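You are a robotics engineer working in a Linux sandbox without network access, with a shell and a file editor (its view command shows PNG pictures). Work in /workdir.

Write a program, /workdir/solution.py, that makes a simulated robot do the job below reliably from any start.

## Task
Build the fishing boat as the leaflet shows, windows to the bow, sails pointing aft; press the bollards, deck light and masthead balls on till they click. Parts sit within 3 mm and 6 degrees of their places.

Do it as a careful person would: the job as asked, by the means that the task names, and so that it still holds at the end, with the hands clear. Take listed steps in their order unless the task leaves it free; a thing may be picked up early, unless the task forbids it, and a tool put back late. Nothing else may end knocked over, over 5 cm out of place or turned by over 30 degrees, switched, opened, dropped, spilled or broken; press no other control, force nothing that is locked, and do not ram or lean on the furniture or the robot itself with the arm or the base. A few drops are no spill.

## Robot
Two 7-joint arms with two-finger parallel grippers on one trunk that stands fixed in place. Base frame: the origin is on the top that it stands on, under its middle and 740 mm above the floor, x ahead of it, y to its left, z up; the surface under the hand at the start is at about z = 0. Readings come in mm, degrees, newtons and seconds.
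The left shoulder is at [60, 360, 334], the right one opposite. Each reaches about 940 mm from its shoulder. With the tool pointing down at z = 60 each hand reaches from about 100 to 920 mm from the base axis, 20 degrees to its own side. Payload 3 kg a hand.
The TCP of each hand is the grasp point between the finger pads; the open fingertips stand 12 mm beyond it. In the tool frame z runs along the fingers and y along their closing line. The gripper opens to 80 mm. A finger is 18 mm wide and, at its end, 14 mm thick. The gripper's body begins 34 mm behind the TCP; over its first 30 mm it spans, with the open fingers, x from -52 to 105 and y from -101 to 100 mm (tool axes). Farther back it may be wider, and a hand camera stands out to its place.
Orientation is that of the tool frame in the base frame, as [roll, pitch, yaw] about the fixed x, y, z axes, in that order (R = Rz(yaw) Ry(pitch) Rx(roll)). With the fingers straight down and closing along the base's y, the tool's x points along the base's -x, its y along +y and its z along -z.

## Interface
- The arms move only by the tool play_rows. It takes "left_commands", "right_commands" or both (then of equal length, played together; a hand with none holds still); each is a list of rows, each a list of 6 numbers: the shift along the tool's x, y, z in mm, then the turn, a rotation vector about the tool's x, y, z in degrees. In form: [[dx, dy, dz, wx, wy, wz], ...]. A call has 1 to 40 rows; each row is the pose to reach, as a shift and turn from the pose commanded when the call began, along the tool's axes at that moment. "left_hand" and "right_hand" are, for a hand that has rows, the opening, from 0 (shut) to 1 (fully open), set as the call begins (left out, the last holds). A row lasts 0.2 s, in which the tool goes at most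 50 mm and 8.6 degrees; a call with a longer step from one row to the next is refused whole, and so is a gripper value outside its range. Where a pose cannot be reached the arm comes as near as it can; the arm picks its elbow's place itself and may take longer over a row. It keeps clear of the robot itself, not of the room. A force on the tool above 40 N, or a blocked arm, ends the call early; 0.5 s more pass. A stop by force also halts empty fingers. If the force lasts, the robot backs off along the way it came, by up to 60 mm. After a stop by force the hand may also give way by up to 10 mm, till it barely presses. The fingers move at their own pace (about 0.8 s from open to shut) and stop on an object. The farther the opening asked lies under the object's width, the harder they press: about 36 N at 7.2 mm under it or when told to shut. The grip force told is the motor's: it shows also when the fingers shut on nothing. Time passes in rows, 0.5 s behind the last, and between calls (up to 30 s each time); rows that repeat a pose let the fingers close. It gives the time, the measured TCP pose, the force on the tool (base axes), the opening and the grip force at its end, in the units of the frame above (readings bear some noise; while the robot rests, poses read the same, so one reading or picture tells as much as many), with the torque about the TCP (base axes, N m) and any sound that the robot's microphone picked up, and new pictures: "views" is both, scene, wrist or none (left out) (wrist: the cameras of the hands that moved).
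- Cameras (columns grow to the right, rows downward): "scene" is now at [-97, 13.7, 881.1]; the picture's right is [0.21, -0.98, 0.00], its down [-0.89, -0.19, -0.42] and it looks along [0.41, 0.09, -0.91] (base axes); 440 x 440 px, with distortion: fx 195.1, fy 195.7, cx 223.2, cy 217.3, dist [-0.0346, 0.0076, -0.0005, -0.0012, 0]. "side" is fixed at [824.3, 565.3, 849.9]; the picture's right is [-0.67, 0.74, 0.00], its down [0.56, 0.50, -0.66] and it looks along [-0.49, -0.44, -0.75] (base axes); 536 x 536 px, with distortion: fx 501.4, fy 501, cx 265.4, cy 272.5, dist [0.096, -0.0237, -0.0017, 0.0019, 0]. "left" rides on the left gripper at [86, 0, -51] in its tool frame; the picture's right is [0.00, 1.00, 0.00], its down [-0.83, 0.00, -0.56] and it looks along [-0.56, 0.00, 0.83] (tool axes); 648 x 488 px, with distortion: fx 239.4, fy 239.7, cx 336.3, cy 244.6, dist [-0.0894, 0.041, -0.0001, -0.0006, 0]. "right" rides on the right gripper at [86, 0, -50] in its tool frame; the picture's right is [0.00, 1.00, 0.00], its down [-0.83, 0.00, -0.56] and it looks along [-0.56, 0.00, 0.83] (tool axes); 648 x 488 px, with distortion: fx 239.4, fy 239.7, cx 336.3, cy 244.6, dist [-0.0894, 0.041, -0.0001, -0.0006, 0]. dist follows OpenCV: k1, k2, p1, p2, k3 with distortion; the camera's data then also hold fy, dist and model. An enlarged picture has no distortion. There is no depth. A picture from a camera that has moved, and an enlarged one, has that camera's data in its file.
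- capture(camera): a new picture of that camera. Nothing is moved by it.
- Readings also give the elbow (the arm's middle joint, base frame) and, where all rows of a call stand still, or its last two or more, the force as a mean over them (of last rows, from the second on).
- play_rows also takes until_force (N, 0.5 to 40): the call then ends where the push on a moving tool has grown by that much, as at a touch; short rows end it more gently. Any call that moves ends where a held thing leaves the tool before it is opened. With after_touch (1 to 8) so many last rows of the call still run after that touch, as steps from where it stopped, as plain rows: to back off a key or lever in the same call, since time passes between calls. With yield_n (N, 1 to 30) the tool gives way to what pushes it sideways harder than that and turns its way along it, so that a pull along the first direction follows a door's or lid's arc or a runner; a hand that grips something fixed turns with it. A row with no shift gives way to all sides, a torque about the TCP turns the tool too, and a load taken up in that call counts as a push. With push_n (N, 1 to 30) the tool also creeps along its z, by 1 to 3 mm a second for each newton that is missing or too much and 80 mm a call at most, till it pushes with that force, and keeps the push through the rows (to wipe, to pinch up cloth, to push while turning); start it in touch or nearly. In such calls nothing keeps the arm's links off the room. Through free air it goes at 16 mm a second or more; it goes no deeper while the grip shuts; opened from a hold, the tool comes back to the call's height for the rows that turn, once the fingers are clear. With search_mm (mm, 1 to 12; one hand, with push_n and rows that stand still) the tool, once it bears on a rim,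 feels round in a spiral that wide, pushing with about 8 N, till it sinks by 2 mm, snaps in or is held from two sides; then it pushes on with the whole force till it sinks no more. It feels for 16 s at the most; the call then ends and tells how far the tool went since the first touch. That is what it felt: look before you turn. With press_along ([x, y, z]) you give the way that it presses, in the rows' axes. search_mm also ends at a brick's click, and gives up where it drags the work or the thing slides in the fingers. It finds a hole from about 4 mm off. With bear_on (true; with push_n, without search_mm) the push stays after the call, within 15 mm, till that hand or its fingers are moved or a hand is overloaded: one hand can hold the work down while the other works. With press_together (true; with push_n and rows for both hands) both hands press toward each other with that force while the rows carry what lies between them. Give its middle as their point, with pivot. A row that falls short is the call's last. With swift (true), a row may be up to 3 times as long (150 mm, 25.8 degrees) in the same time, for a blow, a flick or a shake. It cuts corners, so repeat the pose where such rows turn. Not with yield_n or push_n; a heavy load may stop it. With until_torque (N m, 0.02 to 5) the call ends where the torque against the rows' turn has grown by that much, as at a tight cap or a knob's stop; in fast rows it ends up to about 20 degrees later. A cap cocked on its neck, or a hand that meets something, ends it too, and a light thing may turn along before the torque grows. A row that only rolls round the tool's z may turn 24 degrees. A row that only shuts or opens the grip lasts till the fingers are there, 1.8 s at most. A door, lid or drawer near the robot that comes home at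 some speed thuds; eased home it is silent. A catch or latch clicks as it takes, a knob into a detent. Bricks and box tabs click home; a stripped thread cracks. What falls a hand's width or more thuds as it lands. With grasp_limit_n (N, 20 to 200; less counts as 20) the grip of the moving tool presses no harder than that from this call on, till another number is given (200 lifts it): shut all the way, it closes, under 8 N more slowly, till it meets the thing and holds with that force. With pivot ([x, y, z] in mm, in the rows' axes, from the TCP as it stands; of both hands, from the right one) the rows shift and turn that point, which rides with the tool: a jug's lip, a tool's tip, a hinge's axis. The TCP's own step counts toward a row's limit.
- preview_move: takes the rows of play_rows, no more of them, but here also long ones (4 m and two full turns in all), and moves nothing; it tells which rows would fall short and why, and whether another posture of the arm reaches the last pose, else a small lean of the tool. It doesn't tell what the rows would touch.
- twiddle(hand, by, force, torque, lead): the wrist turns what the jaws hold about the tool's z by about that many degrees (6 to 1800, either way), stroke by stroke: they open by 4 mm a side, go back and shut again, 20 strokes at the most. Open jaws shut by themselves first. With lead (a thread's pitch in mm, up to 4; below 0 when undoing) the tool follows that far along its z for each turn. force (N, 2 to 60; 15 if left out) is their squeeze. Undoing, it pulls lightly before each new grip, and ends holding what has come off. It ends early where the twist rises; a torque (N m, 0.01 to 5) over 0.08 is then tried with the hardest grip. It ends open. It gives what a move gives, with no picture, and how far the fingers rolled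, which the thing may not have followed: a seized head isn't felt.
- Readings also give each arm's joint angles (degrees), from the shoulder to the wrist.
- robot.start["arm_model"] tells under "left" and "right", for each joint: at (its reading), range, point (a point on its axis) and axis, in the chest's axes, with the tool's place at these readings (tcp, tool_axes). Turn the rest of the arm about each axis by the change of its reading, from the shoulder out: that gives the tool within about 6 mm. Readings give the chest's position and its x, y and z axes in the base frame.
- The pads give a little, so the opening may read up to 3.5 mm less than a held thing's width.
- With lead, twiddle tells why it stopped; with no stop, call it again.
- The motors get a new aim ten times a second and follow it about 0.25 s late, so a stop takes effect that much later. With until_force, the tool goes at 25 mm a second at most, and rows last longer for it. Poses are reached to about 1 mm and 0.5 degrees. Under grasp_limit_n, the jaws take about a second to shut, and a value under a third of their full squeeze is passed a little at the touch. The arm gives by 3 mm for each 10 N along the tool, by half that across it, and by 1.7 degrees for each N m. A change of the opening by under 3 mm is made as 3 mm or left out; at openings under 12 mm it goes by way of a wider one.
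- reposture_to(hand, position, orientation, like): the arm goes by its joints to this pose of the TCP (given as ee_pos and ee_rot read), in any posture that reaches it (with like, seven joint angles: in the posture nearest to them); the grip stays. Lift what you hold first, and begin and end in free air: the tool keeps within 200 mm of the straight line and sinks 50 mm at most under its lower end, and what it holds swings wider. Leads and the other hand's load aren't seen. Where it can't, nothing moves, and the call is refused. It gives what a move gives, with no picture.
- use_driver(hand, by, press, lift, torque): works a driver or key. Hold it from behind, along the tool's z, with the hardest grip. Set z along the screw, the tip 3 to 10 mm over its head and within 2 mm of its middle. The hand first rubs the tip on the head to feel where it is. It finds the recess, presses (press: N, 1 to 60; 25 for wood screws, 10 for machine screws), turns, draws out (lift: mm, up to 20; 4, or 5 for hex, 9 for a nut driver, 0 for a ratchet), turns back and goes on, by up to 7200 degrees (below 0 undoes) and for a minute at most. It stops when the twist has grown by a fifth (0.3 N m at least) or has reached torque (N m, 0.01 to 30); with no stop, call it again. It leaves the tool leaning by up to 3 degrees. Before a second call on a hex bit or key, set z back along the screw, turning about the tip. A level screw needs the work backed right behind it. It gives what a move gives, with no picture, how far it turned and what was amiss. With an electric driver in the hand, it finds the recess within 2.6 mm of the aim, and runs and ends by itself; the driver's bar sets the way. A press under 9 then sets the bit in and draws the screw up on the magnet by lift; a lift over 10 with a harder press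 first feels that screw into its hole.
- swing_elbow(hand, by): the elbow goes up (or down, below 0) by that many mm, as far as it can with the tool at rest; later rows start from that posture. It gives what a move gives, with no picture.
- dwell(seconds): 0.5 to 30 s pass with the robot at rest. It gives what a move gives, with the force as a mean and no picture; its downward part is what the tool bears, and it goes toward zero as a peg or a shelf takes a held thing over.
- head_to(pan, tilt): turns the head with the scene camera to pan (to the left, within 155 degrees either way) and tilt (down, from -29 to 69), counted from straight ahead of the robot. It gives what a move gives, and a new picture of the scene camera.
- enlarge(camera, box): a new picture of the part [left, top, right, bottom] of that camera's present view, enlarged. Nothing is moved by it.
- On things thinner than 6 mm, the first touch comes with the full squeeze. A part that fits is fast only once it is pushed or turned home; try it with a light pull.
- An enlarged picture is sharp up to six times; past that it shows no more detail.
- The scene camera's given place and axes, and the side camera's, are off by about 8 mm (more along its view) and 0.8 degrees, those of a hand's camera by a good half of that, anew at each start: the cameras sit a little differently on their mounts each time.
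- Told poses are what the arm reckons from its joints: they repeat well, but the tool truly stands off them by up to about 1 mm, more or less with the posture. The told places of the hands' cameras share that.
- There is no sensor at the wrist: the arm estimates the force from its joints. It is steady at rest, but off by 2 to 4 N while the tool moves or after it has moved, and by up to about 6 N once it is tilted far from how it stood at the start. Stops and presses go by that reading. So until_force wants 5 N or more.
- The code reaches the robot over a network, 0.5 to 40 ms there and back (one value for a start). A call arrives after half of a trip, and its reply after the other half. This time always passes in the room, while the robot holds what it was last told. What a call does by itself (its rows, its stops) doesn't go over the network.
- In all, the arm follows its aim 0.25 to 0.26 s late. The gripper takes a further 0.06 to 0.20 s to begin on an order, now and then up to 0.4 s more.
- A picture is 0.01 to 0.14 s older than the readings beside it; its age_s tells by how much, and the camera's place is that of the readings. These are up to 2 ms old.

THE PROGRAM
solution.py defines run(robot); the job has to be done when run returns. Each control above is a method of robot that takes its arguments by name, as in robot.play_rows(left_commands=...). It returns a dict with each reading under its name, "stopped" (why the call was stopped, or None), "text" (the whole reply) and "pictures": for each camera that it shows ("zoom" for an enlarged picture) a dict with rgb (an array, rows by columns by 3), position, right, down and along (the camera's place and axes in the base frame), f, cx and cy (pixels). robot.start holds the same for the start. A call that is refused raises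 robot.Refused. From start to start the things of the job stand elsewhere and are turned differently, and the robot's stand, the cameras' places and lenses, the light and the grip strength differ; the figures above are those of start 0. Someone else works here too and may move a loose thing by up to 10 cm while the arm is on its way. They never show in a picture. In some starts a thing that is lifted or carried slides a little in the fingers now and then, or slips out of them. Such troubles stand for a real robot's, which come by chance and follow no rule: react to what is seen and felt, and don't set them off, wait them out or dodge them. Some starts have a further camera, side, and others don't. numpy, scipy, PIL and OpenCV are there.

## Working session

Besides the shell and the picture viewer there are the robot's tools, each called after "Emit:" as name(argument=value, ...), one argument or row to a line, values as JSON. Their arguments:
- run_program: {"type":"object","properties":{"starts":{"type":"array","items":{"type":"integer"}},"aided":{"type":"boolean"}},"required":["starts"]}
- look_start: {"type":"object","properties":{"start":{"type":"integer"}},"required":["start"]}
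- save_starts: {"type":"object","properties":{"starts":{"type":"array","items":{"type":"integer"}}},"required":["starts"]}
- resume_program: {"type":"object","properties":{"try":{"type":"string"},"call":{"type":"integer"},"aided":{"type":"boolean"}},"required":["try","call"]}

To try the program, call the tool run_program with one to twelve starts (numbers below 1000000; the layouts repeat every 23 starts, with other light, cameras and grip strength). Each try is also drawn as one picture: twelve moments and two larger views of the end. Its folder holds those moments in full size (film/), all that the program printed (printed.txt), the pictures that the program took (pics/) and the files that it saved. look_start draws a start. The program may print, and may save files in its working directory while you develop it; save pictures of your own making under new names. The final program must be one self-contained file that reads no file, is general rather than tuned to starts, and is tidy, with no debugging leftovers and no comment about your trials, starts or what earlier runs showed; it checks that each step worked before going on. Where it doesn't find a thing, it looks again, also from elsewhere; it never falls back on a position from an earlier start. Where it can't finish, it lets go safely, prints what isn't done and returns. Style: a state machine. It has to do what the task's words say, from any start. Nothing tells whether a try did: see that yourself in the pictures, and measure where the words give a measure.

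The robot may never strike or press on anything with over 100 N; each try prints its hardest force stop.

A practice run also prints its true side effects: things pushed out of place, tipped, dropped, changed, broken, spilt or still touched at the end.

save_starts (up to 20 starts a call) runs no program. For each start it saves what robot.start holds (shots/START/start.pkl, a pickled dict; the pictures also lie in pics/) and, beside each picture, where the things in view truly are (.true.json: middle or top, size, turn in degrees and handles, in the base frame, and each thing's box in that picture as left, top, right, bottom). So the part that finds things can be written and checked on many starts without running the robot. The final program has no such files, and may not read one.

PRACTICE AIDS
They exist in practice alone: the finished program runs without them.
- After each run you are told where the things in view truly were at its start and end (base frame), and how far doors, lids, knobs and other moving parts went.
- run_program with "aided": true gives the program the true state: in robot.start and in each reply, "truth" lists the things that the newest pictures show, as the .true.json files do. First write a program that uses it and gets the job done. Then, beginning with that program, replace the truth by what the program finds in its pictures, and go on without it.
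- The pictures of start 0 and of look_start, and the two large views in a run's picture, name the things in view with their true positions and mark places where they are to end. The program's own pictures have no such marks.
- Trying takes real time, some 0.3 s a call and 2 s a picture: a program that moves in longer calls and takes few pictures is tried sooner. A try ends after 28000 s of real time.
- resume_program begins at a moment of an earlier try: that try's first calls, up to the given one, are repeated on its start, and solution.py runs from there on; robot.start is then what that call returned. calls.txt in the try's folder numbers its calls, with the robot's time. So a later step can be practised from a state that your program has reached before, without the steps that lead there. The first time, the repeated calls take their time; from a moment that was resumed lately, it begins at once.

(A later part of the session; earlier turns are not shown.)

```bash
cd /workdir && cat src/j_builder.py dev/tail.py dev/opt.py dev/replay.py dev/lib.py build.py
```

```text
# ---------------------------------------------------------------- the job

MID_LOOK = 35.0         # an empty hand takes a second look this far from its grip
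LAST_LOOK = 3.0         # a held part gets a last look this high over its peg
PRESS = 30.0            # N, for parts that click
MISHAPS = 8             # allowed for one part


class State(enum.Enum):
    LOOK_ROUND = enum.auto()
    CALIBRATE = enum.auto()
    SEARCH = enum.auto()
    PLAN = enum.auto()
    APPROACH = enum.auto()
    TAKE = enum.auto()
    CARRY = enum.auto()
    SET_ON = enum.auto()
    PRESS = enum.auto()
    LET_GO = enum.auto()
    CHECK = enum.auto()
    RECOVER = enum.auto()
    FINISH = enum.auto()
    DONE = enum.auto()


class Builder:
    """The state machine. Each state is a method that returns the next state."""

    def __init__(self, robot):
        self.world = World(robot.start)
        self.hands = {arm: Hand(robot, self.world, arm) for arm in self.world.arms}
        self.planner = Planner(self.world)
        self.scout = Scout(robot, self.world)
        self.scout.measure_table(self.scout.head_view(robot.start["pictures"]["scene"]), 250)
        self.uncalibrated = list(self.hands.values())
        self.todo = list(STEPS)
        self.mishaps = 0
        self.overview = None        # the head's picture of the table
        self.transfer = None        # the plan for the part in work
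        self.hand = None            # the hand that carries it out
        self.views = []             # close views of the part before it is gripped
        self.seat = None            # where the part is to end, as last measured

    def run(self, state=State.LOOK_ROUND):
        while state is not State.DONE:
            try:
                state = getattr(self, state.name.lower())()
            except Blocked as trouble:
                print(trouble)
                state = State.RECOVER

    @property
    def step(self):
        return self.todo[0]

    @property
    def part(self):
        return self.world.parts[self.step]

    def park(self, hand, posture=None):
        for rest in self.planner.rests(hand.arm) if posture is None else [posture]:
            if self.world.arm_room(hand.arm, rest, hand.arm.spheres, [hand.load])[0] > 0:
                return hand.travel(rest)
        raise Blocked(f"no place to park the {hand.name} arm")

    def go_and_look(self, point, distance, hands=None, **how):
        """Brings a hand's camera to where it sees the point; returns that hand, or None if neither gets there."""
        options = []
        for hand in hands or self.hands.values():
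            idle = self.planner.rests(self.world.other(hand.arm))[0]
            reach = self.planner.viewpoint(hand.arm, point, distance, idle=idle, **how)
            if reach:
                options.append((reach.cost + self.planner.parking(hand.arm, idle), hand, reach, idle))
        if not options:
            return None
        _, hand, reach, idle = min(options, key=lambda option: option[0])
        self.park(self.hands[self.world.other(hand.arm)], idle)
        hand.travel(reach.posture)
        return hand

    def look_round(self):
        """With the arms out of the way, the head finds the hull, the rack and the leaflet."""
        for hand in self.hands.values():
            self.park(hand)
        self.overview = self.scout.head_zoom()
        if not self.scout.find_furniture(self.overview):
            raise Blocked("the hull, the rack or the leaflet is not to be seen")
        self.scout.measure_table(self.overview, 250)
        self.world.unknown = min(self.world.unknown, 110.0)
        return State.CALIBRATE if self.uncalibrated else State.SEARCH

    def calibrate(self):
        """One hand learns how its camera sits, from three views of the hull."""
        hand, hull = self.uncalibrated[0], self.world.hull.pose
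        middle = carry(hull, DECK * UP)
        hull_views, finger_views = [], []
        for side in ((-1, 0), (0.4, -hand.arm.side), (0.4, hand.arm.side)):
            if self.go_and_look(middle, 240, [hand], slants=(20, 10), side=side, skip=[self.world.hull]):
                hull_views.append(self.scout.wide(hand))
                finger_views.append(hand.look(hand.pose[:3, 3], 62))
        hull = calibrate(hand, hull, hull_views, finger_views) if len(hull_views) > 1 else None
        if hull is None:
            raise Blocked(f"the {hand.name} camera's pictures of the hull don't agree")
        if len(self.uncalibrated) == len(self.hands):
            self.scout.realign(self.overview, hull)
        self.uncalibrated.remove(hand)
        self.scout.scan(hand)
        if self.uncalibrated:
            return State.CALIBRATE
        self.scout.note_bare(self.overview)
        return State.SEARCH

    def search(self):
        """Looks at one more piece of the table, till every part has been found."""
        if all(part.pose is not None for part in self.world.parts.values()):
            if self.world.unknown:
                self.scout.map_clutter()
            return State.PLAN
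        hints = [(point, 25.0) for point, radius in self.scout.spots(self.overview) if radius < 65]
        target = self.scout.next_target([*hints, (self.world.hull.pose[:3, 3], 300.0)])
        if target is None:
            raise Blocked("a part is nowhere to be seen")
        hand = self.go_and_look(target, 350)
        if hand and not self.scout.scan(hand):
            return State.LOOK_ROUND
        return State.SEARCH

    def targets(self):
        """Where the part may be let go: (cost, pose, height of the way down)."""
        seat = self.world.hull.pose @ frame(self.step.seat)
        return [(early / 12, shifted(seat, early * UP), self.step.slide + HOVER - early) for early in self.step.early]

    def lift(self):
        """How far straight up the part has to go before it is free."""
        return min(self.part.shape.high[2] + 5, 75.0) if self.part.parent is self.world.rack else 35.0

    def plan(self):
        if not self.todo:
            return State.FINISH
        self.transfer = self.planner.transfer(self.part, self.lift(), self.targets())
        if self.transfer is None:
            raise Blocked(f"no way to bring the {self.step.name} to its place")
        self.hand = self.hands[self.transfer.pick.arm]
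        return State.APPROACH

    def approach(self):
        """Goes to where the part is expected, and makes sure that it still lies there."""
        hand, part, transfer = self.hand, self.part, self.transfer
        planned = transfer.pick.pose @ inverse(transfer.grip)
        self.park(self.hands[self.world.other(hand.arm)], transfer.idle)
        hand.travel(transfer.pick.posture)
        if not self.scout.scan(hand):
            return State.LOOK_ROUND
        if part.pose is not None and gap(part.pose, planned) > 15:
            return State.PLAN
        view = part.pose is not None and self.scout.find_again(hand, part)
        if not view:
            return State.SEARCH
        found = aligned(part.kind, part.pose, planned)
        tool = (found @ transfer.grip)[None]
        cost = self.planner.hand_costs(hand.arm, tool, [-APPROACH * tool[:, :3, 2]], transfer.width + PICK_PLAY, [part])
        if gap(found, planned) > 6 or np.linalg.norm(spin_of(inverse(planned) @ found)) > 8 or np.isinf(cost[0]):
            return State.PLAN
        part.put(found, part.parent)
        self.views = [view]
        return State.TAKE

    def take(self):
        """Goes round the part in two stages, measuring it at each, then grips and lifts it."""
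        hand, part, transfer = self.hand, self.part, self.transfer
        pose = part.pose
        for back, guard in ((MID_LOOK, {}), (0.0, {"until_force": 10})):
            goal = pose @ transfer.grip @ frame([0, 0, -back])
            if not hand.glide(goal, 12 if back else 5, transfer.width + PICK_PLAY, **guard):
                raise Blocked(f"the fingers didn't get round the {self.step.name}")
            self.views.append(self.scout.close_view(hand, part))
            pose, share = self.scout.triangulate(self.views, part, pose)
            if share < 0.3:
                raise Blocked(f"the {self.step.name} is not where it was")
        if not hand.grasp(part, pose, transfer.width):
            raise Blocked(f"the grip missed the {self.step.name}")
        guard = {"until_force": 12} if self.step.racked else {}
        if not hand.glide(shifted(hand.pose, self.lift() * UP), 10, **guard):
            raise Blocked(f"the {self.step.name} didn't come free")
        return State.CARRY

    def carry(self):
        """Brings the held part over its seat, and measures both."""
        hand = self.hand
        hand.travel(self.transfer.place.posture)
        wide = self.scout.wide(hand)
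        if self.scout.track(wide, self.world.hull) is False:
            return State.LOOK_ROUND
        self.seat = self.scout.measure_seat(hand, self.step, wide)
        return State.SET_ON

    def seated_tool(self, height):
        """The tool's pose with the held part that high over its seat."""
        return shifted(aligned(self.part.kind, self.seat, self.part.pose), height * UP) @ self.hand.grip

    def height(self):
        """How high the held part is over its seat."""
        return self.part.pose[2, 3] - self.seat[2, 3]

    def set_on(self):
        """Lowers the part on to its peg, feeling for resistance."""
        hand, step = self.hand, self.step
        for _ in range(3):
            hand.glide(self.seated_tool(step.slide + LAST_LOOK), 8)
            self.scout.measure_grip(hand, self.scout.close_view(hand, self.part))
            if gap(hand.pose, self.seated_tool(self.height())) < 0.35:
                break
        early = step.early[self.transfer.place.index // len(likenesses(step.kind))]
        for height, pace in ((step.slide - 5, 1.5), (early + 0.6, 4)):
            hand.glide(self.seated_tool(height), pace, until_force=7)
            if self.height() > height + 1.5 and not (step.kind.clicks and self.height() < step.slide - 2.5):
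                raise Blocked(f"the {step.name} sticks {self.height():.1f} mm above its seat")
        return State.PRESS if step.kind.clicks else State.LET_GO

    def press(self):
        hand = self.hand
        hand.play([[0.0] * 6] * 8, push_n=PRESS, press_along=(-hand.pose[2, :3]).tolist())
        return State.LET_GO

    def let_go(self):
        hand = self.hand
        hand.release(self.transfer.width + RELEASE_PLAY)
        self.part.put(aligned(self.part.kind, self.seat, self.world.hull.pose), self.world.hull)
        hand.glide(hand.pose @ frame([0, 0, -APPROACH]), 14)
        return State.CHECK

    def check(self):
        """Looks whether the part sits in its place."""
        self.scout.measure_fitted(self.hand, self.step)
        self.todo.pop(0)
        self.mishaps = 0
        return State.PLAN

    def recover(self):
        return State.DONE

    def finish(self):
        for hand in self.hands.values():
            self.park(hand)
        return State.DONE


def run(robot):
    Builder(robot).run()

# ======== development harness
import pickle, time, traceback, json, sys
np.set_printoptions(precision=1,suppress=True,linewidth=220)
OPT=dict(stop=None)
class Rec:
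    def __init__(s,robot):
        s._r=robot; s.Refused=robot.Refused; s.start=robot.start; s.n=0; s.t=robot.start['time']; s.truth=robot.start.get('truth')
        s.f=open('calls.pkl','wb') if not hasattr(type(robot),'offline') else None
        s._dump('start',{},robot.start)
    def _dump(s,name,k,r):
        if s.f is None: return
        if isinstance(r,dict):
            r=dict(r); r['pictures']={c:{a:b for a,b in p.items() if a!='rgb'} for c,p in r.get('pictures',{}).items()}
        pickle.dump((s.n,name,k,r),s.f); s.f.flush()
    def __getattr__(s,name):
        fn=getattr(s._r,name)
        def call(**k):
            s.n+=1
            try: r=fn(**k)
            except s.Refused as e:
                s._dump(name,k,str(e)); print(f'   [{s.n}] REFUSED',name,e); raise
            s._dump(name,k,r); s.t=r.get('time',s.t)
            if r.get('truth'): s.truth=r['truth']
            if name=='play_rows':
                h='left' if 'left_commands' in k else 'right'
                o={a:b for a,b in k.items() if not a.endswith('commands')}; rows=k[h+'_commands']
                extra=[l for l in r['text'].split('\n') if not l.startswith(('left_','right_','time','chest','head pan'))]
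                print(f'   [{s.n}] {h[0]} rows{len(rows)}',np.array(rows[-1]),{a:(round(b,2) if isinstance(b,float) else b) for a,b in o.items()},'->',r[h+'_ee_pos'],'F',r[h+'_ft_force'],'w',r[h+'_grip_width'],r[h+'_grip_force'],' '.join(extra)[:330])
            elif r.get('stopped'): print(f'   [{s.n}] STOPPED',name,r['stopped'])
            return r
        return call
REC=None
def say(*a): print(f'[{REC.n}]',*a)
def pp(P): return 'None' if P is None else '(%.2f %.2f %.2f | yaw %.1f lean %.1f)'%(*P[:3,3],yaw_of(P),lean_of(P))
def kname(k):
    return next((s.name for s in STEPS if s.kind is k),None) or {id(HULL):'hull',id(RACK):'rack',id(LEAFLET):'leaflet'}.get(id(k),'?')
def spy(owner,name,show):
    fn=owner[name] if isinstance(owner,dict) else getattr(owner,name)
    def w(*a,**k):
        t0=time.process_time(); r=fn(*a,**k); m=show(r,*a,**k)
        if m: say(f'  {name}:',m,'%.1fs'%(time.process_time()-t0))
        return r
    if isinstance(owner,dict): owner[name]=w
    else: setattr(owner,name,w)
G=globals()
def sg(r): return f'{kname(r.kind)} {pp(r.pose)} cover {r.cover:.2f} share {r.share:.2f}'
spy(G,'examine',lambda r,*a,**k:sg(r) if r.cover>0 else None)
spy(G,'ringed',lambda r,*a:f'{r:.2f}')
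spy(G,'settle',lambda r,*a,**k:sg(r) if r.kind in(HULL,RACK,LEAFLET) else None)
spy(G,'calibrate',lambda r,h,*a:f'{h.name} {pp(r)} corr {np.round(h.correction[:3,3],2).tolist()} {np.round(spin_of(h.correction),2).tolist()} mount {np.round(h.mount[:3,3],2).tolist()}')
spy(G,'find_route',lambda r,w,arm,g,*a:f'{arm.name} '+('NONE' if r is None else f'{len(r)} legs to {np.round(g)} tcp {np.round(arm.tool(g)[:3,3])}'))
spy(Scout,'track',lambda r,s,v,t:None if r is None else f'{kname(t.kind)} {r} {pp(t.pose)}')
spy(Scout,'identify',lambda r,s,h,p,rad:f'{p} r{rad:.0f} '+('' if r else 'STRANGER'))
spy(Scout,'next_target',lambda r,s,*a:f'{r} missing {[k.name for k,p in s.world.parts.items() if p.pose is None]}')
def tr(r):
    if r is None: return 'NONE'
    g=r.grip; return f'{r.pick.arm.name} cost {r.cost:.1f} (pick {r.pick.cost:.1f} place {r.place.cost:.1f}) w{r.width} grip {g[:3,3]} tilt {slant(g):.0f} slant {slant(r.pick.pose):.0f}/{slant(r.place.pose):.0f} q {np.round(r.pick.posture)} -> {np.round(r.place.posture)} z {r.place.pose[2,3]:.0f} idle {r.idle[0]:.0f}'
spy(Planner,'transfer',lambda r,*a,**k:tr(r))
_tri=Scout.triangulate
def _t(views,part,pose):
    r=_tri(views,part,pose); say('  triangulate:',len(views),pp(r[0]),'share %.2f'%r[1],'in tool',np.round((inverse(views[-1].tool)@r[0])[:3,3],2).tolist()); return r
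Scout.triangulate=staticmethod(_t)
spy(Scout,'find_again',lambda r,s,h,p:pp(p.pose))
spy(Scout,'measure_grip',lambda r,s,h,v:f'{np.round(r[0],2).tolist()} share {r[1]:.2f} part in tool {np.round(inverse(h.grip)[:3,3],2).tolist()} part {pp(h.load.pose)}')
spy(Scout,'measure_seat',lambda r,s,*a:f'{pp(r)} hull {pp(s.world.hull.pose)}')
spy(Scout,'measure_fitted',lambda r,s,h,st:f'{r} off {np.round(s.world.parts[st].local[:3,3]-st.seat,2).tolist()} {np.round(spin_of(s.world.parts[st].local),1).tolist()}')
def snapshot(b):
    W=b.world; names={id(p):s.name for s,p in W.parts.items()}; names.update({id(W.hull):'hull',id(W.rack):'rack',id(W.leaflet):'leaflet'})
    L=lambda P:None if P is None else np.asarray(P).tolist()
    return dict(things={names[id(t)]:(L(t.local),names.get(id(t.parent))) for t in [W.hull,W.rack,W.leaflet,*W.parts.values()]},table=L(W.table),clutter=[L(c.shape.solids[0]) for c in W.clutter],
        hands={h.name:dict(correction=L(h.correction),mount=L(h.mount),green=L(h.green),q=L(W.postures[h.arm]),grip=L(h.grip),load=names.get(id(h.load))) for h in b.hands.values()},strangers=[(L(p),float(r)) for p,r in b.scout.strangers],head=L(b.scout.head_correction),
        done=[s.name for s in STEPS if s not in getattr(b,'todo',STEPS)],call=REC.n)
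def restore(W,d):
    by={s.name:p for s,p in W.parts.items()}; by.update(hull=W.hull,rack=W.rack,leaflet=W.leaflet)
    for n,(P,par) in d['things'].items(): by[n].local=None if P is None else np.array(P); by[n].parent=by.get(par)
    W.table=np.array(d['table']); W.clutter=[fixture([np.array(c)]) for c in d['clutter']]; W.unknown=0.0
    return by
def watch_states():
    for st in State:
        if st is State.DONE: continue
        def make(name,fn):
            def w(b):
                step=b.todo[0].name if getattr(b,'todo',None) else ''
                say('==',name,step,'t=%.0f'%REC.t)
                if name=='plan' and REC.f:
                    open('snaps.jsonl','a').write(json.dumps(snapshot(b))+'\n')
                    if not getattr(b,'shown',0):
                        b.shown=1
                        for s,p in b.world.parts.items(): print('     ',s.name,pp(p.pose))
                        print('      table',b.world.table.ravel(),'clutter',[(c.shape.low,c.shape.high) for c in b.world.clutter])
                if OPT['stop'] and OPT['stop'](name,step): return State.DONE
                try: return fn(b)
                except Blocked as e: say('BLOCKED',e); raise
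            return w
        setattr(Builder,st.name.lower(),make(st.name.lower(),getattr(Builder,st.name.lower())))
watch_states()
def run(robot):
    global REC
    REC=Rec(robot); t0=time.time()
    b=G['B']=Builder(REC)
    try:
        if OPT.get('resume'):
            d=OPT['resume']; by=restore(b.world,d); REC.n=d['call']
            for h in b.hands.values():
                e=d['hands'][h.name]; h.correction,h.mount,h.green=(np.array(e[k]) for k in('correction','mount','green'))
                if e['load']: h.load,h.grip=by[e['load']],np.array(e['grip'])
            b.scout.strangers=[(np.array(p),r) for p,r in d['strangers']]; b.scout.head_correction=np.array(d['head']); b.uncalibrated=[]
            b.todo=[s for s in STEPS if s.name not in d['done']]
            b.run(State.PLAN)
        else: b.run()
    except Exception:
        if hasattr(type(robot),'offline'): raise
        traceback.print_exc(file=sys.stdout)
    say('END sim %.0f real %.0f cpu %.0f'%(REC.t,time.time()-t0,time.process_time()))
OPT['stop']=lambda name,step:name=='plan'
import sys,pickle,glob
sys.path.insert(0,'/workdir')
import build, cv2
from mont import mont
exec(compile(build.text(['/workdir/dev/tail.py']),'/workdir/dev/_all.py','exec')); open('/workdir/dev/_all.py','w').write(build.text(['/workdir/dev/tail.py']))
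exec('def draw'+open('/workdir/dev/lib.py').read().split('def draw')[1])
def rundir(n):
    a,b=(str(n).split('_')+['*'])[:2]
    return glob.glob(f'/workdir/runs/{int(a):03d}_start{b}')[0]
@functools.cache
def picmap(n):
    files=sorted((f for f in glob.glob(rundir(n)+'/pics/*.png')),key=lambda f:int(f.split('/')[-1].split('_')[0]))
    first=[f for f in files if f.split('/')[-1].startswith('000_')]; files=[f for f in files if f not in first]
    ks=[c[0] for c in calls_of(n)[1:] if isinstance(c[3],dict) and c[3]['pictures']]
    return dict(zip(ks[::-1],files[::-1])) if len(files)>=len(ks) else dict(zip(ks,files))
def calls_of(n):
    f=open(rundir(n)+'/calls.pkl','rb'); out=[]
    while True:
        try: out.append(pickle.load(f))
        except EOFError: return out
def with_pics(n,k,r):
    r=dict(r); r['pictures']={c:dict(p,rgb=cv2.imread(picmap(n)[k] if k else f'{rundir(n)}/pics/000_{c}.png')[:,:,::-1].copy()) for c,p in r['pictures'].items()}; return r
class End(BaseException): pass
class Fake:
    offline=1
    class Refused(Exception): pass
    def __init__(s,n,upto=10**9):
        s.run=n; s.c=calls_of(n); s.i=0; s.start=with_pics(n,0,s.c[0][3]); s.upto=upto
    def __getattr__(s,name):
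        def call(**k):
            s.i+=1
            if s.i>=len(s.c) or s.c[s.i][0]>s.upto: raise End('end of record')
            n,nm,kk,r=s.c[s.i]
            if nm!=name: raise End(f'diverged at {n}: {name} instead of {nm}')
            if isinstance(r,str): raise s.Refused(r)
            return with_pics(s.run,n,r)
        return call
def replay(n,upto=10**9):
    try: run(Fake(n,upto))
    except End as e: print(e)
    return B
if __name__=='__main__': replay(sys.argv[1],*map(int,sys.argv[2:]))
import sys,pickle,json,glob,time,types
sys.path.insert(0,'/workdir')
import build
from mont import mont
exec(compile(build.text(),'/workdir/solution.py','exec'))
np.set_printoptions(precision=1,suppress=True,linewidth=200)
def start_of(s): return pickle.load(open(f'/workdir/shots/{s}/start.pkl','rb'))
def truth_of(s):
    T={}
    for f in sorted(glob.glob(f'/workdir/shots/{s}/pics/*.true.json')):
        for t in json.load(open(f))['things']: T[(t['name'],tuple(t['centre']))]=t
    return list(T.values())
def draw(view,items,scale=1):
    im=cv2.resize(view.rgb[:,:,::-1],None,fx=scale,fy=scale,interpolation=cv2.INTER_CUBIC).copy()
    for shape,pose in items:
        s=Sight(view,shape,inverse(view.pose)@pose,3000)
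        if not len(s.points): continue
        off,cl=s.edges(2)
        for p,o,c in zip(s.pixels,off,cl):
            cv2.circle(im,tuple(np.round(((p+.5)*scale-.5)*8).astype(int)),6,(0,255,0) if abs(o)<1.3 and c>.4 else (255,0,255),-1,cv2.LINE_AA,3)
    return im
KINDS={}
for _s in STEPS:
    n=_s.name
    for w in ('port ','starboard ','fore ','aft '): n=n.replace(w,'')
    KINDS[n]=_s.kind
KINDS['boat hull']=HULL
def true_pose(t):
    k=KINDS[t['name']]; c=np.array(t['centre'],float)
    R=frame(yaw=t['yaw'])
    if t['tilt']>45: R=R@frame(rotation=spin([0,90,0]))
    P=frame(c)@R@frame(-k.shape.middle)
    if t['name']=='boat hull': P=frame([c[0],c[1],0],t['yaw'])
    return P
import glob,sys
src=[ '/workdir/src/head.py']+sorted(glob.glob('/workdir/src/[a-z]_*.py'))
def text(extra=()): return '\n'.join(open(f).read().rstrip('\n')+'\n' for f in src+list(extra))
if __name__=='__main__':
    open('/workdir/solution.py','w').write(text(sys.argv[1:]))
```

```bash
cd /workdir && ls runs runs/009_start0 | head -50; tail -40 runs/009_start0/printed.txt | cut -c1-220
```

```text
runs:
003_start0
004_start0
005_start0
006_start0
007_start0
008_start0
009_start0
009_start10
009_start3

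runs/009_start0:
calls.txt
film
film.png
pics
printed.txt
solution.py
[76]   track: rack True (436.58 278.89 -0.00 | yaw -87.9 lean 0.0) 0.1s
[77]   examine: winch drum (362.90 523.01 0.00 | yaw 0.0 lean 0.0) cover 0.33 share 0.13 0.1s
[77]   examine: green side lamp (372.02 527.79 -0.00 | yaw -0.0 lean 0.0) cover 0.91 share 0.73 0.0s
[77]   ringed: 0.98 0.0s
[77]   identify: [371.5 528.5  12. ] r12  0.1s
[78]   examine: port bollard (371.43 134.91 0.00 | yaw -0.0 lean 0.0) cover 0.26 share 0.31 0.0s
[78]   examine: fore masthead ball (374.67 127.62 -0.00 | yaw -0.0 lean 0.0) cover 0.73 share 0.88 0.0s
[78]   ringed: 0.98 0.0s
[78]   identify: [369.5 141.8  12. ] r9  0.1s
[78] == search  t=74
[78]   next_target: [ 290. -430.    0.] missing ['red side lamp'] 0.0s
[78]   find_route: left 1 legs to [  0. -45.   0. 105.   0. 120. -45.] tcp [274. 360. 672.] 0.0s
[80]   find_route: right 1 legs to [-16. -34.  -2. 166.  -0.  65.   3.] tcp [ 302. -434.  220.] 0.0s
[84]   examine: deckhouse (131.42 -169.86 0.00 | yaw 143.1 lean 0.0) cover 0.29 share 0.80 0.1s
[84]   examine: smokestack (171.98 -186.37 -0.00 | yaw 0.0 lean 0.0) cover 0.50 share 0.05 0.0s
[84]   identify: [ 170.4 -202.3   12. ] r24 STRANGER 0.2s
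[85]   examine: deckhouse (395.93 -570.56 0.00 | yaw 150.5 lean 0.0) cover 0.38 share 0.01 0.1s
[85]   identify: [ 416.3 -558.4   12. ] r12 STRANGER 0.2s
[86]   examine: deckhouse (399.57 -575.39 -0.00 | yaw -0.1 lean 0.0) cover 0.26 share 0.16 0.1s
[86]   identify: [ 412.6 -576.1   12. ] r7 STRANGER 0.2s
[86] == search  t=82
[86]   next_target: [550. 320.   0.] missing ['red side lamp'] 0.0s
[86]   find_route: right 1 legs to [  0. -45.   0. 105.   0. 120. -45.] tcp [ 274. -360.  672.] 0.0s
[88]   find_route: left 1 legs to [  7.  10.  -3. 120.   2.  68.   3.] tcp [562. 320. 220.] 0.0s
[91]   track: rack True (436.91 279.33 -0.00 | yaw -87.9 lean 0.0) 0.1s
[91]   track: leaflet True (553.84 129.63 0.00 | yaw -3.6 lean 0.0) 0.0s
[92]   examine: fore masthead ball (374.59 128.67 -0.00 | yaw -0.0 lean 0.0) cover 0.89 share 0.70 0.0s
[92]   ringed: 0.98 0.0s
[92]   identify: [382.5 139.9  12. ] r7  0.1s
[93]   examine: winch drum (486.15 61.24 0.00 | yaw -0.0 lean 0.0) cover 0.90 share 0.84 0.1s
[93]   examine: deck light (496.59 64.19 8.00 | yaw -176.6 lean 90.0) cover 0.37 share 0.50 0.1s
[93]   examine: mast collar (486.81 62.84 -0.00 | yaw 0.0 lean 0.0) cover 0.43 share 0.28 0.0s
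[93]   ringed: 0.98 0.0s
[93]   identify: [490.2  78.6  12. ] r6  0.3s
[94]   examine: red side lamp (361.81 593.41 -0.00 | yaw -0.0 lean 0.0) cover 0.92 share 0.75 0.0s
[94]   ringed: 0.98 0.0s
[94]   identify: [371.6 586.6  12. ] r15  0.1s
[94] == search  t=89
[94] == plan  t=89
[94] END sim 89 real 155 cpu 15
```

View /workdir/start0/pics/000_side.png

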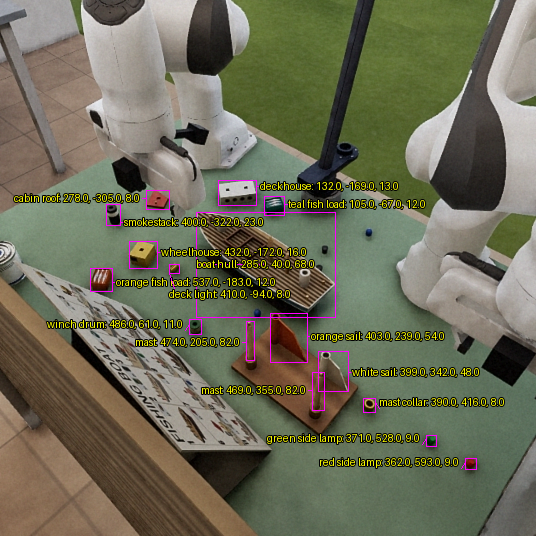

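```bash
cd /workdir && cp -r src bak/src_1 && python3 build.py dev/tail.py dev/opt.py && python3 dev/dry.py | tail -5
```

```text
(no output)
```

Emit:
run_program(
  starts=[0,1,2,3,4,5,6,7,8,9,10,11],
  aided=true,
)

```text
start 0: the program ran to its end; ended at 66 s after 63 calls; force stops 0; side effects: none; picture: runs/010_start0/film.png
truly, at the start (base frame, mm): boat hull middle [285.0, 40.0, 68.0], turned -90.0 degrees; deckhouse middle [132.0, -169.0, 13.0], turned -37.0 degrees; wheelhouse middle [432.0, -172.0, 16.0], turned -67.0 degrees; cabin roof middle [278.0, -305.0, 8.0], turned -59.0 degrees; red side lamp middle [362.0, 593.0, 9.0], turned -5.0 degrees; green side lamp middle [371.0, 528.0, 9.0], turned -174.0 degrees; smokestack middle [400.0, -322.0, 23.0], turned 97.0 degrees; teal fish load middle [105.0, -67.0, 12.0], turned -122.0 degrees; orange fish load middle [537.0, -183.0, 12.0], turned 130.0 degrees; winch drum middle [486.0, 61.0, 11.0], turned 165.0 degrees; mast middle [474.0, 205.0, 82.0], turned -88.0 degrees; orange sail middle [403.0, 239.0, 54.0], turned -88.0 degrees; mast middle [469.0, 355.0, 82.0], turned -88.0 degrees; white sail middle [399.0, 342.0, 48.0], turned -88.0 degrees; mast collar middle [390.0, 416.0, 8.0], turned -80.0 degrees; deck light middle [410.0, -94.0, 8.0], turned 17.0 degrees
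truly, at the end (base frame, mm): boat hull middle [285.0, 40.0, 68.0], turned -90.0 degrees; deckhouse middle [132.0, -169.0, 13.0], turned -37.0 degrees; wheelhouse middle [432.0, -172.0, 16.0], turned -67.0 degrees; cabin roof middle [278.0, -305.0, 8.0], turned -59.0 degrees; red side lamp middle [362.0, 593.0, 9.0], turned -5.0 degrees; green side lamp middle [371.0, 528.0, 9.0], turned -174.0 degrees; smokestack middle [400.0, -322.0, 23.0], turned 97.0 degrees; teal fish load middle [105.0, -67.0, 12.0], turned -122.0 degrees; orange fish load middle [537.0, -183.0, 12.0], turned 130.0 degrees; winch drum middle [486.0, 61.0, 11.0], turned 165.0 degrees; mast middle [474.0, 205.0, 82.0], turned -88.0 degrees; orange sail middle [403.0, 239.0, 54.0], turned -88.0 degrees; mast middle [469.0, 355.0, 82.0], turned -88.0 degrees; white sail middle [399.0, 342.0, 48.0], turned -88.0 degrees; mast collar middle [390.0, 416.0, 8.0], turned -80.0 degrees; deck light middle [410.0, -94.0, 8.0], turned 17.0 degrees
 legs to [  0. -45.   0. 105.   0. 120. -45.] tcp [ 274. -360.  672.] 0.0s
[55]   find_route: left 1 legs to [ 49.   3.  24. 131.  15.  46. -97.] tcp [ 184. -145.  235.] 0.0s
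[58] == search winch drum t=63
[58]   next_target: [640. 430.   0.] missing ['red side lamp', 'green side lamp'] 0.0s
[58]   find_route: left 1 legs to [   5.    6.   -9.  124.  -21.   42. -109.] tcp [638. 427. 269.] 0.0s
[60]   track: rack True (437.43 278.86 -0.00 | yaw -87.7 lean 0.0) 0.1s
[60]   track: leaflet True (551.28 126.12 0.00 | yaw -3.5 lean 0.0) 0.0s
[61]   examine: port bollard (664.48 336.65 0.00 | yaw 0.0 lean 0.0) cover 0.25 share 0.13 0.0s
[61]   identify: [705.1 359.   12. ] r47 STRANGER 0.2s
[62]   examine: red side lamp (362.38 593.42 -0.00 | yaw -0.0 lean 0.0) cover 0.88 share 0.93 0.0s
[62]   ringed: 0.98 0.0s
[62]   identify: [367.4 586.9  12. ] r14  0.1s
[63]   examine: winch drum (368.02 528.65 -0.00 | yaw 0.0 lean 0.0) cover 0.33 share 0.09 0.1s
[63]   examine: green side lamp (372.47 528.53 -0.00 | yaw -0.0 lean 0.0) cover 0.84 share 0.74 0.0s
[63]   ringed: 0.98 0.0s
[63]   identify: [376.3 527.7  12. ] r11  0.1s
[63] == search winch drum t=65
[63] == plan winch drum t=65
      winch drum (485.57 60.99 0.00 | yaw -0.0 lean 0.0)
      port bollard (137.51 119.47 -0.00 | yaw 0.0 lean 0.0)
      starboard bollard (193.29 147.10 0.00 | yaw -0.0 lean 0.0)
      orange fish load (538.03 -184.26 0.00 | yaw 129.5 lean 0.0)
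      teal fish load (104.89 -67.60 -0.00 | yaw 55.0 lean 0.0)
      deckhouse (133.56 -170.13 -0.00 | yaw 143.0 lean 0.0)
      smokestack (401.52 -322.21 -0.00 | yaw 0.0 lean 0.0)
      wheelhouse (432.15 -171.84 -0.00 | yaw -66.8 lean 0.0)
      cabin roof (279.57 -305.27 -0.00 | yaw 120.9 lean 0.0)
      deck light (400.67 -95.94 8.00 | yaw 3.7 lean 90.0)
      red side lamp (362.38 593.42 -0.00 | yaw -0.0 lean 0.0)
      green side lamp (372.47 528.53 -0.00 | yaw -0.0 lean 0.0)
      fore mast (475.42 205.33 12.00 | yaw -87.7 lean 0.0)
      aft mast (469.38 355.20 12.00 | yaw -87.7 lean 0.0)
      mast collar (389.23 415.73 0.00 | yaw 0.0 lean 0.0)
      orange sail (405.47 202.51 12.00 | yaw -87.7 lean 0.0)
      white sail (400.85 317.42 12.00 | yaw -87.7 lean 0.0)
      fore masthead ball (20.57 160.68 -0.00 | yaw -0.0 lean 0.0)
      aft masthead ball (373.93 128.26 0.00 | yaw -0.0 lean 0.0)
      table [ -96.9 -597.6  759.1  602.4] clutter [(array([  22., -588.,    0.]), array([ 268., -542.,  110.]))]
[63] END sim 65 real 115 cpu 11

start 1: the program ran to its end; ended at 59 s after 58 calls; force stops 0; side effects: none; picture: runs/010_start1/film.png
truly, at the start (base frame, mm): boat hull middle [330.0, 69.0, 68.0], turned 89.0 degrees; deckhouse middle [82.0, -149.0, 13.0], turned 102.0 degrees; wheelhouse middle [243.0, -348.0, 16.0], turned 153.0 degrees; cabin roof middle [130.0, 91.0, 8.0], turned -104.0 degrees; red side lamp middle [494.0, 340.0, 9.0], turned 6.0 degrees; green side lamp middle [539.0, 441.0, 9.0], turned -77.0 degrees; smokestack middle [441.0, -44.0, 23.0], turned -34.0 degrees; teal fish load middle [455.0, -293.0, 12.0], turned 68.0 degrees; orange fish load middle [494.0, 33.0, 12.0], turned 107.0 degrees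; winch drum middle [374.0, -221.0, 11.0], turned 99.0 degrees; mast middle [436.0, 346.0, 82.0], turned -89.0 degrees; orange sail middle [366.0, 381.0, 54.0], turned -89.0 degrees; mast middle [434.0, 496.0, 82.0], turned -89.0 degrees; white sail middle [364.0, 485.0, 48.0], turned -89.0 degrees; mast collar middle [472.0, 247.0, 8.0], turned 25.0 degrees; deck light middle [445.0, -214.0, 8.0], turned -63.0 degrees
truly, at the end (base frame, mm): boat hull middle [330.0, 69.0, 68.0], turned 89.0 degrees; deckhouse middle [82.0, -149.0, 13.0], turned 102.0 degrees; wheelhouse middle [243.0, -348.0, 16.0], turned 153.0 degrees; cabin roof middle [130.0, 91.0, 8.0], turned -104.0 degrees; red side lamp middle [494.0, 340.0, 9.0], turned 6.0 degrees; green side lamp middle [539.0, 441.0, 9.0], turned -77.0 degrees; smokestack middle [441.0, -44.0, 23.0], turned -34.0 degrees; teal fish load middle [455.0, -293.0, 12.0], turned 68.0 degrees; orange fish load middle [494.0, 33.0, 12.0], turned 107.0 degrees; winch drum middle [374.0, -221.0, 11.0], turned 99.0 degrees; mast middle [436.0, 346.0, 82.0], turned -89.0 degrees; orange sail middle [366.0, 381.0, 54.0], turned -89.0 degrees; mast middle [434.0, 496.0, 82.0], turned -89.0 degrees; white sail middle [364.0, 485.0, 48.0], turned -89.0 degrees; mast collar middle [472.0, 247.0, 8.0], turned 25.0 degrees; deck light middle [445.0, -214.0, 8.0], turned -63.0 degrees
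[274. 360. 672.] 0.0s
[47]   find_route: right 1 legs to [70. 41. -1. 67. 19. 72. 83.] tcp [273. 359. 269.] 0.0s
[50]   track: hull True (329.50 67.60 0.00 | yaw 89.3 lean 0.0) 0.1s
[50]   track: rack True (400.56 420.95 0.00 | yaw -89.3 lean 0.0) 0.1s
[51]   identify: [662.  345.6  12. ] r17 STRANGER 0.1s
[51] == search winch drum t=50
[51]   next_target: [570. 470.   0.] missing ['green side lamp'] 0.0s
[51]   find_route: right 1 legs to [  0. -45.   0. 105.   0. 120. -45.] tcp [ 274. -360.  672.] 0.0s
[53]   find_route: left 1 legs to [-10.   9.   1. 115.  -9.  73. -25.] tcp [573. 469. 269.] 0.0s
[56]   track: rack True (400.56 420.95 0.00 | yaw -89.3 lean 0.0) 0.1s
[56]   track: leaflet True (556.40 117.45 0.00 | yaw -2.7 lean 0.0) 0.0s
[57]   identify: [677.3 344.3  12. ] r66 STRANGER 0.2s
[58]   examine: winch drum (533.74 441.07 0.00 | yaw 0.0 lean 0.0) cover 0.33 share 0.16 0.1s
[58]   examine: green side lamp (538.88 440.96 0.00 | yaw -0.0 lean 0.0) cover 0.89 share 0.85 0.0s
[58]   ringed: 0.98 0.0s
[58]   identify: [538.7 440.4  12. ] r8  0.1s
[58] == search winch drum t=58
[58] == plan winch drum t=58
      winch drum (374.55 -221.08 0.00 | yaw -0.0 lean 0.0)
      port bollard (183.99 -38.58 -0.00 | yaw 0.0 lean 0.0)
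      starboard bollard (447.11 134.11 0.00 | yaw -0.0 lean 0.0)
      orange fish load (493.57 33.85 -0.00 | yaw 108.5 lean 0.0)
      teal fish load (454.67 -293.41 -0.00 | yaw 71.0 lean 0.0)
      deckhouse (82.96 -148.70 -0.00 | yaw 101.7 lean 0.0)
      smokestack (440.78 -44.14 0.00 | yaw 0.0 lean 0.0)
      wheelhouse (243.10 -348.18 -0.00 | yaw 153.0 lean 0.0)
      cabin roof (129.96 91.27 -0.00 | yaw 76.1 lean 0.0)
      deck light (442.64 -204.22 8.00 | yaw -71.2 lean 90.0)
      red side lamp (494.72 341.01 0.00 | yaw -0.0 lean 0.0)
      green side lamp (538.88 440.96 0.00 | yaw -0.0 lean 0.0)
      fore mast (436.44 346.37 12.00 | yaw -89.3 lean 0.0)
      aft mast (434.68 496.36 12.00 | yaw -89.3 lean 0.0)
      mast collar (472.07 247.50 0.00 | yaw -0.0 lean 0.0)
      orange sail (366.45 345.54 12.00 | yaw -89.3 lean 0.0)
      white sail (365.09 460.53 12.00 | yaw -89.3 lean 0.0)
      fore masthead ball (405.55 283.20 -0.00 | yaw -0.0 lean 0.0)
      aft masthead ball (500.01 192.33 -0.00 | yaw 0.0 lean 0.0)
      table [-101.4 -590.9  758.6  609.1] clutter [(array([  72., -578.,    0.]), array([ 358., -492.,  110.])), (array([ 622., -338.,    0.]), array([ 688., -262.,  110.]))]
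[58] END sim 58 real 104 cpu 10

start 2: the program ran to its end; ended at 54 s after 54 calls; force stops 0; side effects: none; picture: runs/010_start2/film.png
truly, at the start (base frame, mm): boat hull middle [282.0, 99.0, 68.0], turned -88.0 degrees; deckhouse middle [138.0, -198.0, 13.0], turned 69.0 degrees; wheelhouse middle [260.0, -379.0, 16.0], turned -7.0 degrees; cabin roof middle [148.0, -36.0, 8.0], turned 168.0 degrees; red side lamp middle [265.0, 487.0, 9.0], turned 96.0 degrees; green side lamp middle [289.0, 374.0, 9.0], turned -94.0 degrees; smokestack middle [506.0, -252.0, 23.0], turned 171.0 degrees; teal fish load middle [247.0, -154.0, 12.0], turned -38.0 degrees; orange fish load middle [393.0, -54.0, 12.0], turned -159.0 degrees; winch drum middle [414.0, 94.0, 11.0], turned -105.0 degrees; mast middle [430.0, 359.0, 82.0], turned -92.0 degrees; orange sail middle [361.0, 397.0, 54.0], turned -92.0 degrees; mast middle [435.0, 509.0, 82.0], turned -92.0 degrees; white sail middle [365.0, 501.0, 48.0], turned -92.0 degrees; mast collar middle [215.0, 336.0, 8.0], turned 19.0 degrees; deck light middle [245.0, -223.0, 8.0], turned 83.0 degrees
truly, at the end (base frame, mm): boat hull middle [282.0, 99.0, 68.0], turned -88.0 degrees; deckhouse middle [138.0, -198.0, 13.0], turned 69.0 degrees; wheelhouse middle [260.0, -379.0, 16.0], turned -7.0 degrees; cabin roof middle [148.0, -36.0, 8.0], turned 168.0 degrees; red side lamp middle [265.0, 487.0, 9.0], turned 96.0 degrees; green side lamp middle [289.0, 374.0, 9.0], turned -94.0 degrees; smokestack middle [506.0, -252.0, 23.0], turned 171.0 degrees; teal fish load middle [247.0, -154.0, 12.0], turned -38.0 degrees; orange fish load middle [393.0, -54.0, 12.0], turned -159.0 degrees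; winch drum middle [414.0, 94.0, 11.0], turned -105.0 degrees; mast middle [430.0, 359.0, 82.0], turned -92.0 degrees; orange sail middle [361.0, 397.0, 54.0], turned -92.0 degrees; mast middle [435.0, 509.0, 82.0], turned -92.0 degrees; white sail middle [365.0, 501.0, 48.0], turned -92.0 degrees; mast collar middle [215.0, 336.0, 8.0], turned 19.0 degrees; deck light middle [245.0, -223.0, 8.0], turned 83.0 degrees
 | yaw 69.0 lean 0.0) cover 0.63 share 0.29 0.1s
[45]   identify: [ 119.1 -238.8   12. ] r29 STRANGER 0.2s
[46]   examine: port bollard (419.70 -290.61 0.00 | yaw 0.0 lean 0.0) cover 0.78 share 0.86 0.0s
[46]   ringed: 0.98 0.0s
[46]   identify: [ 419.7 -290.5   12. ] r6  0.1s
[46] == search winch drum t=43
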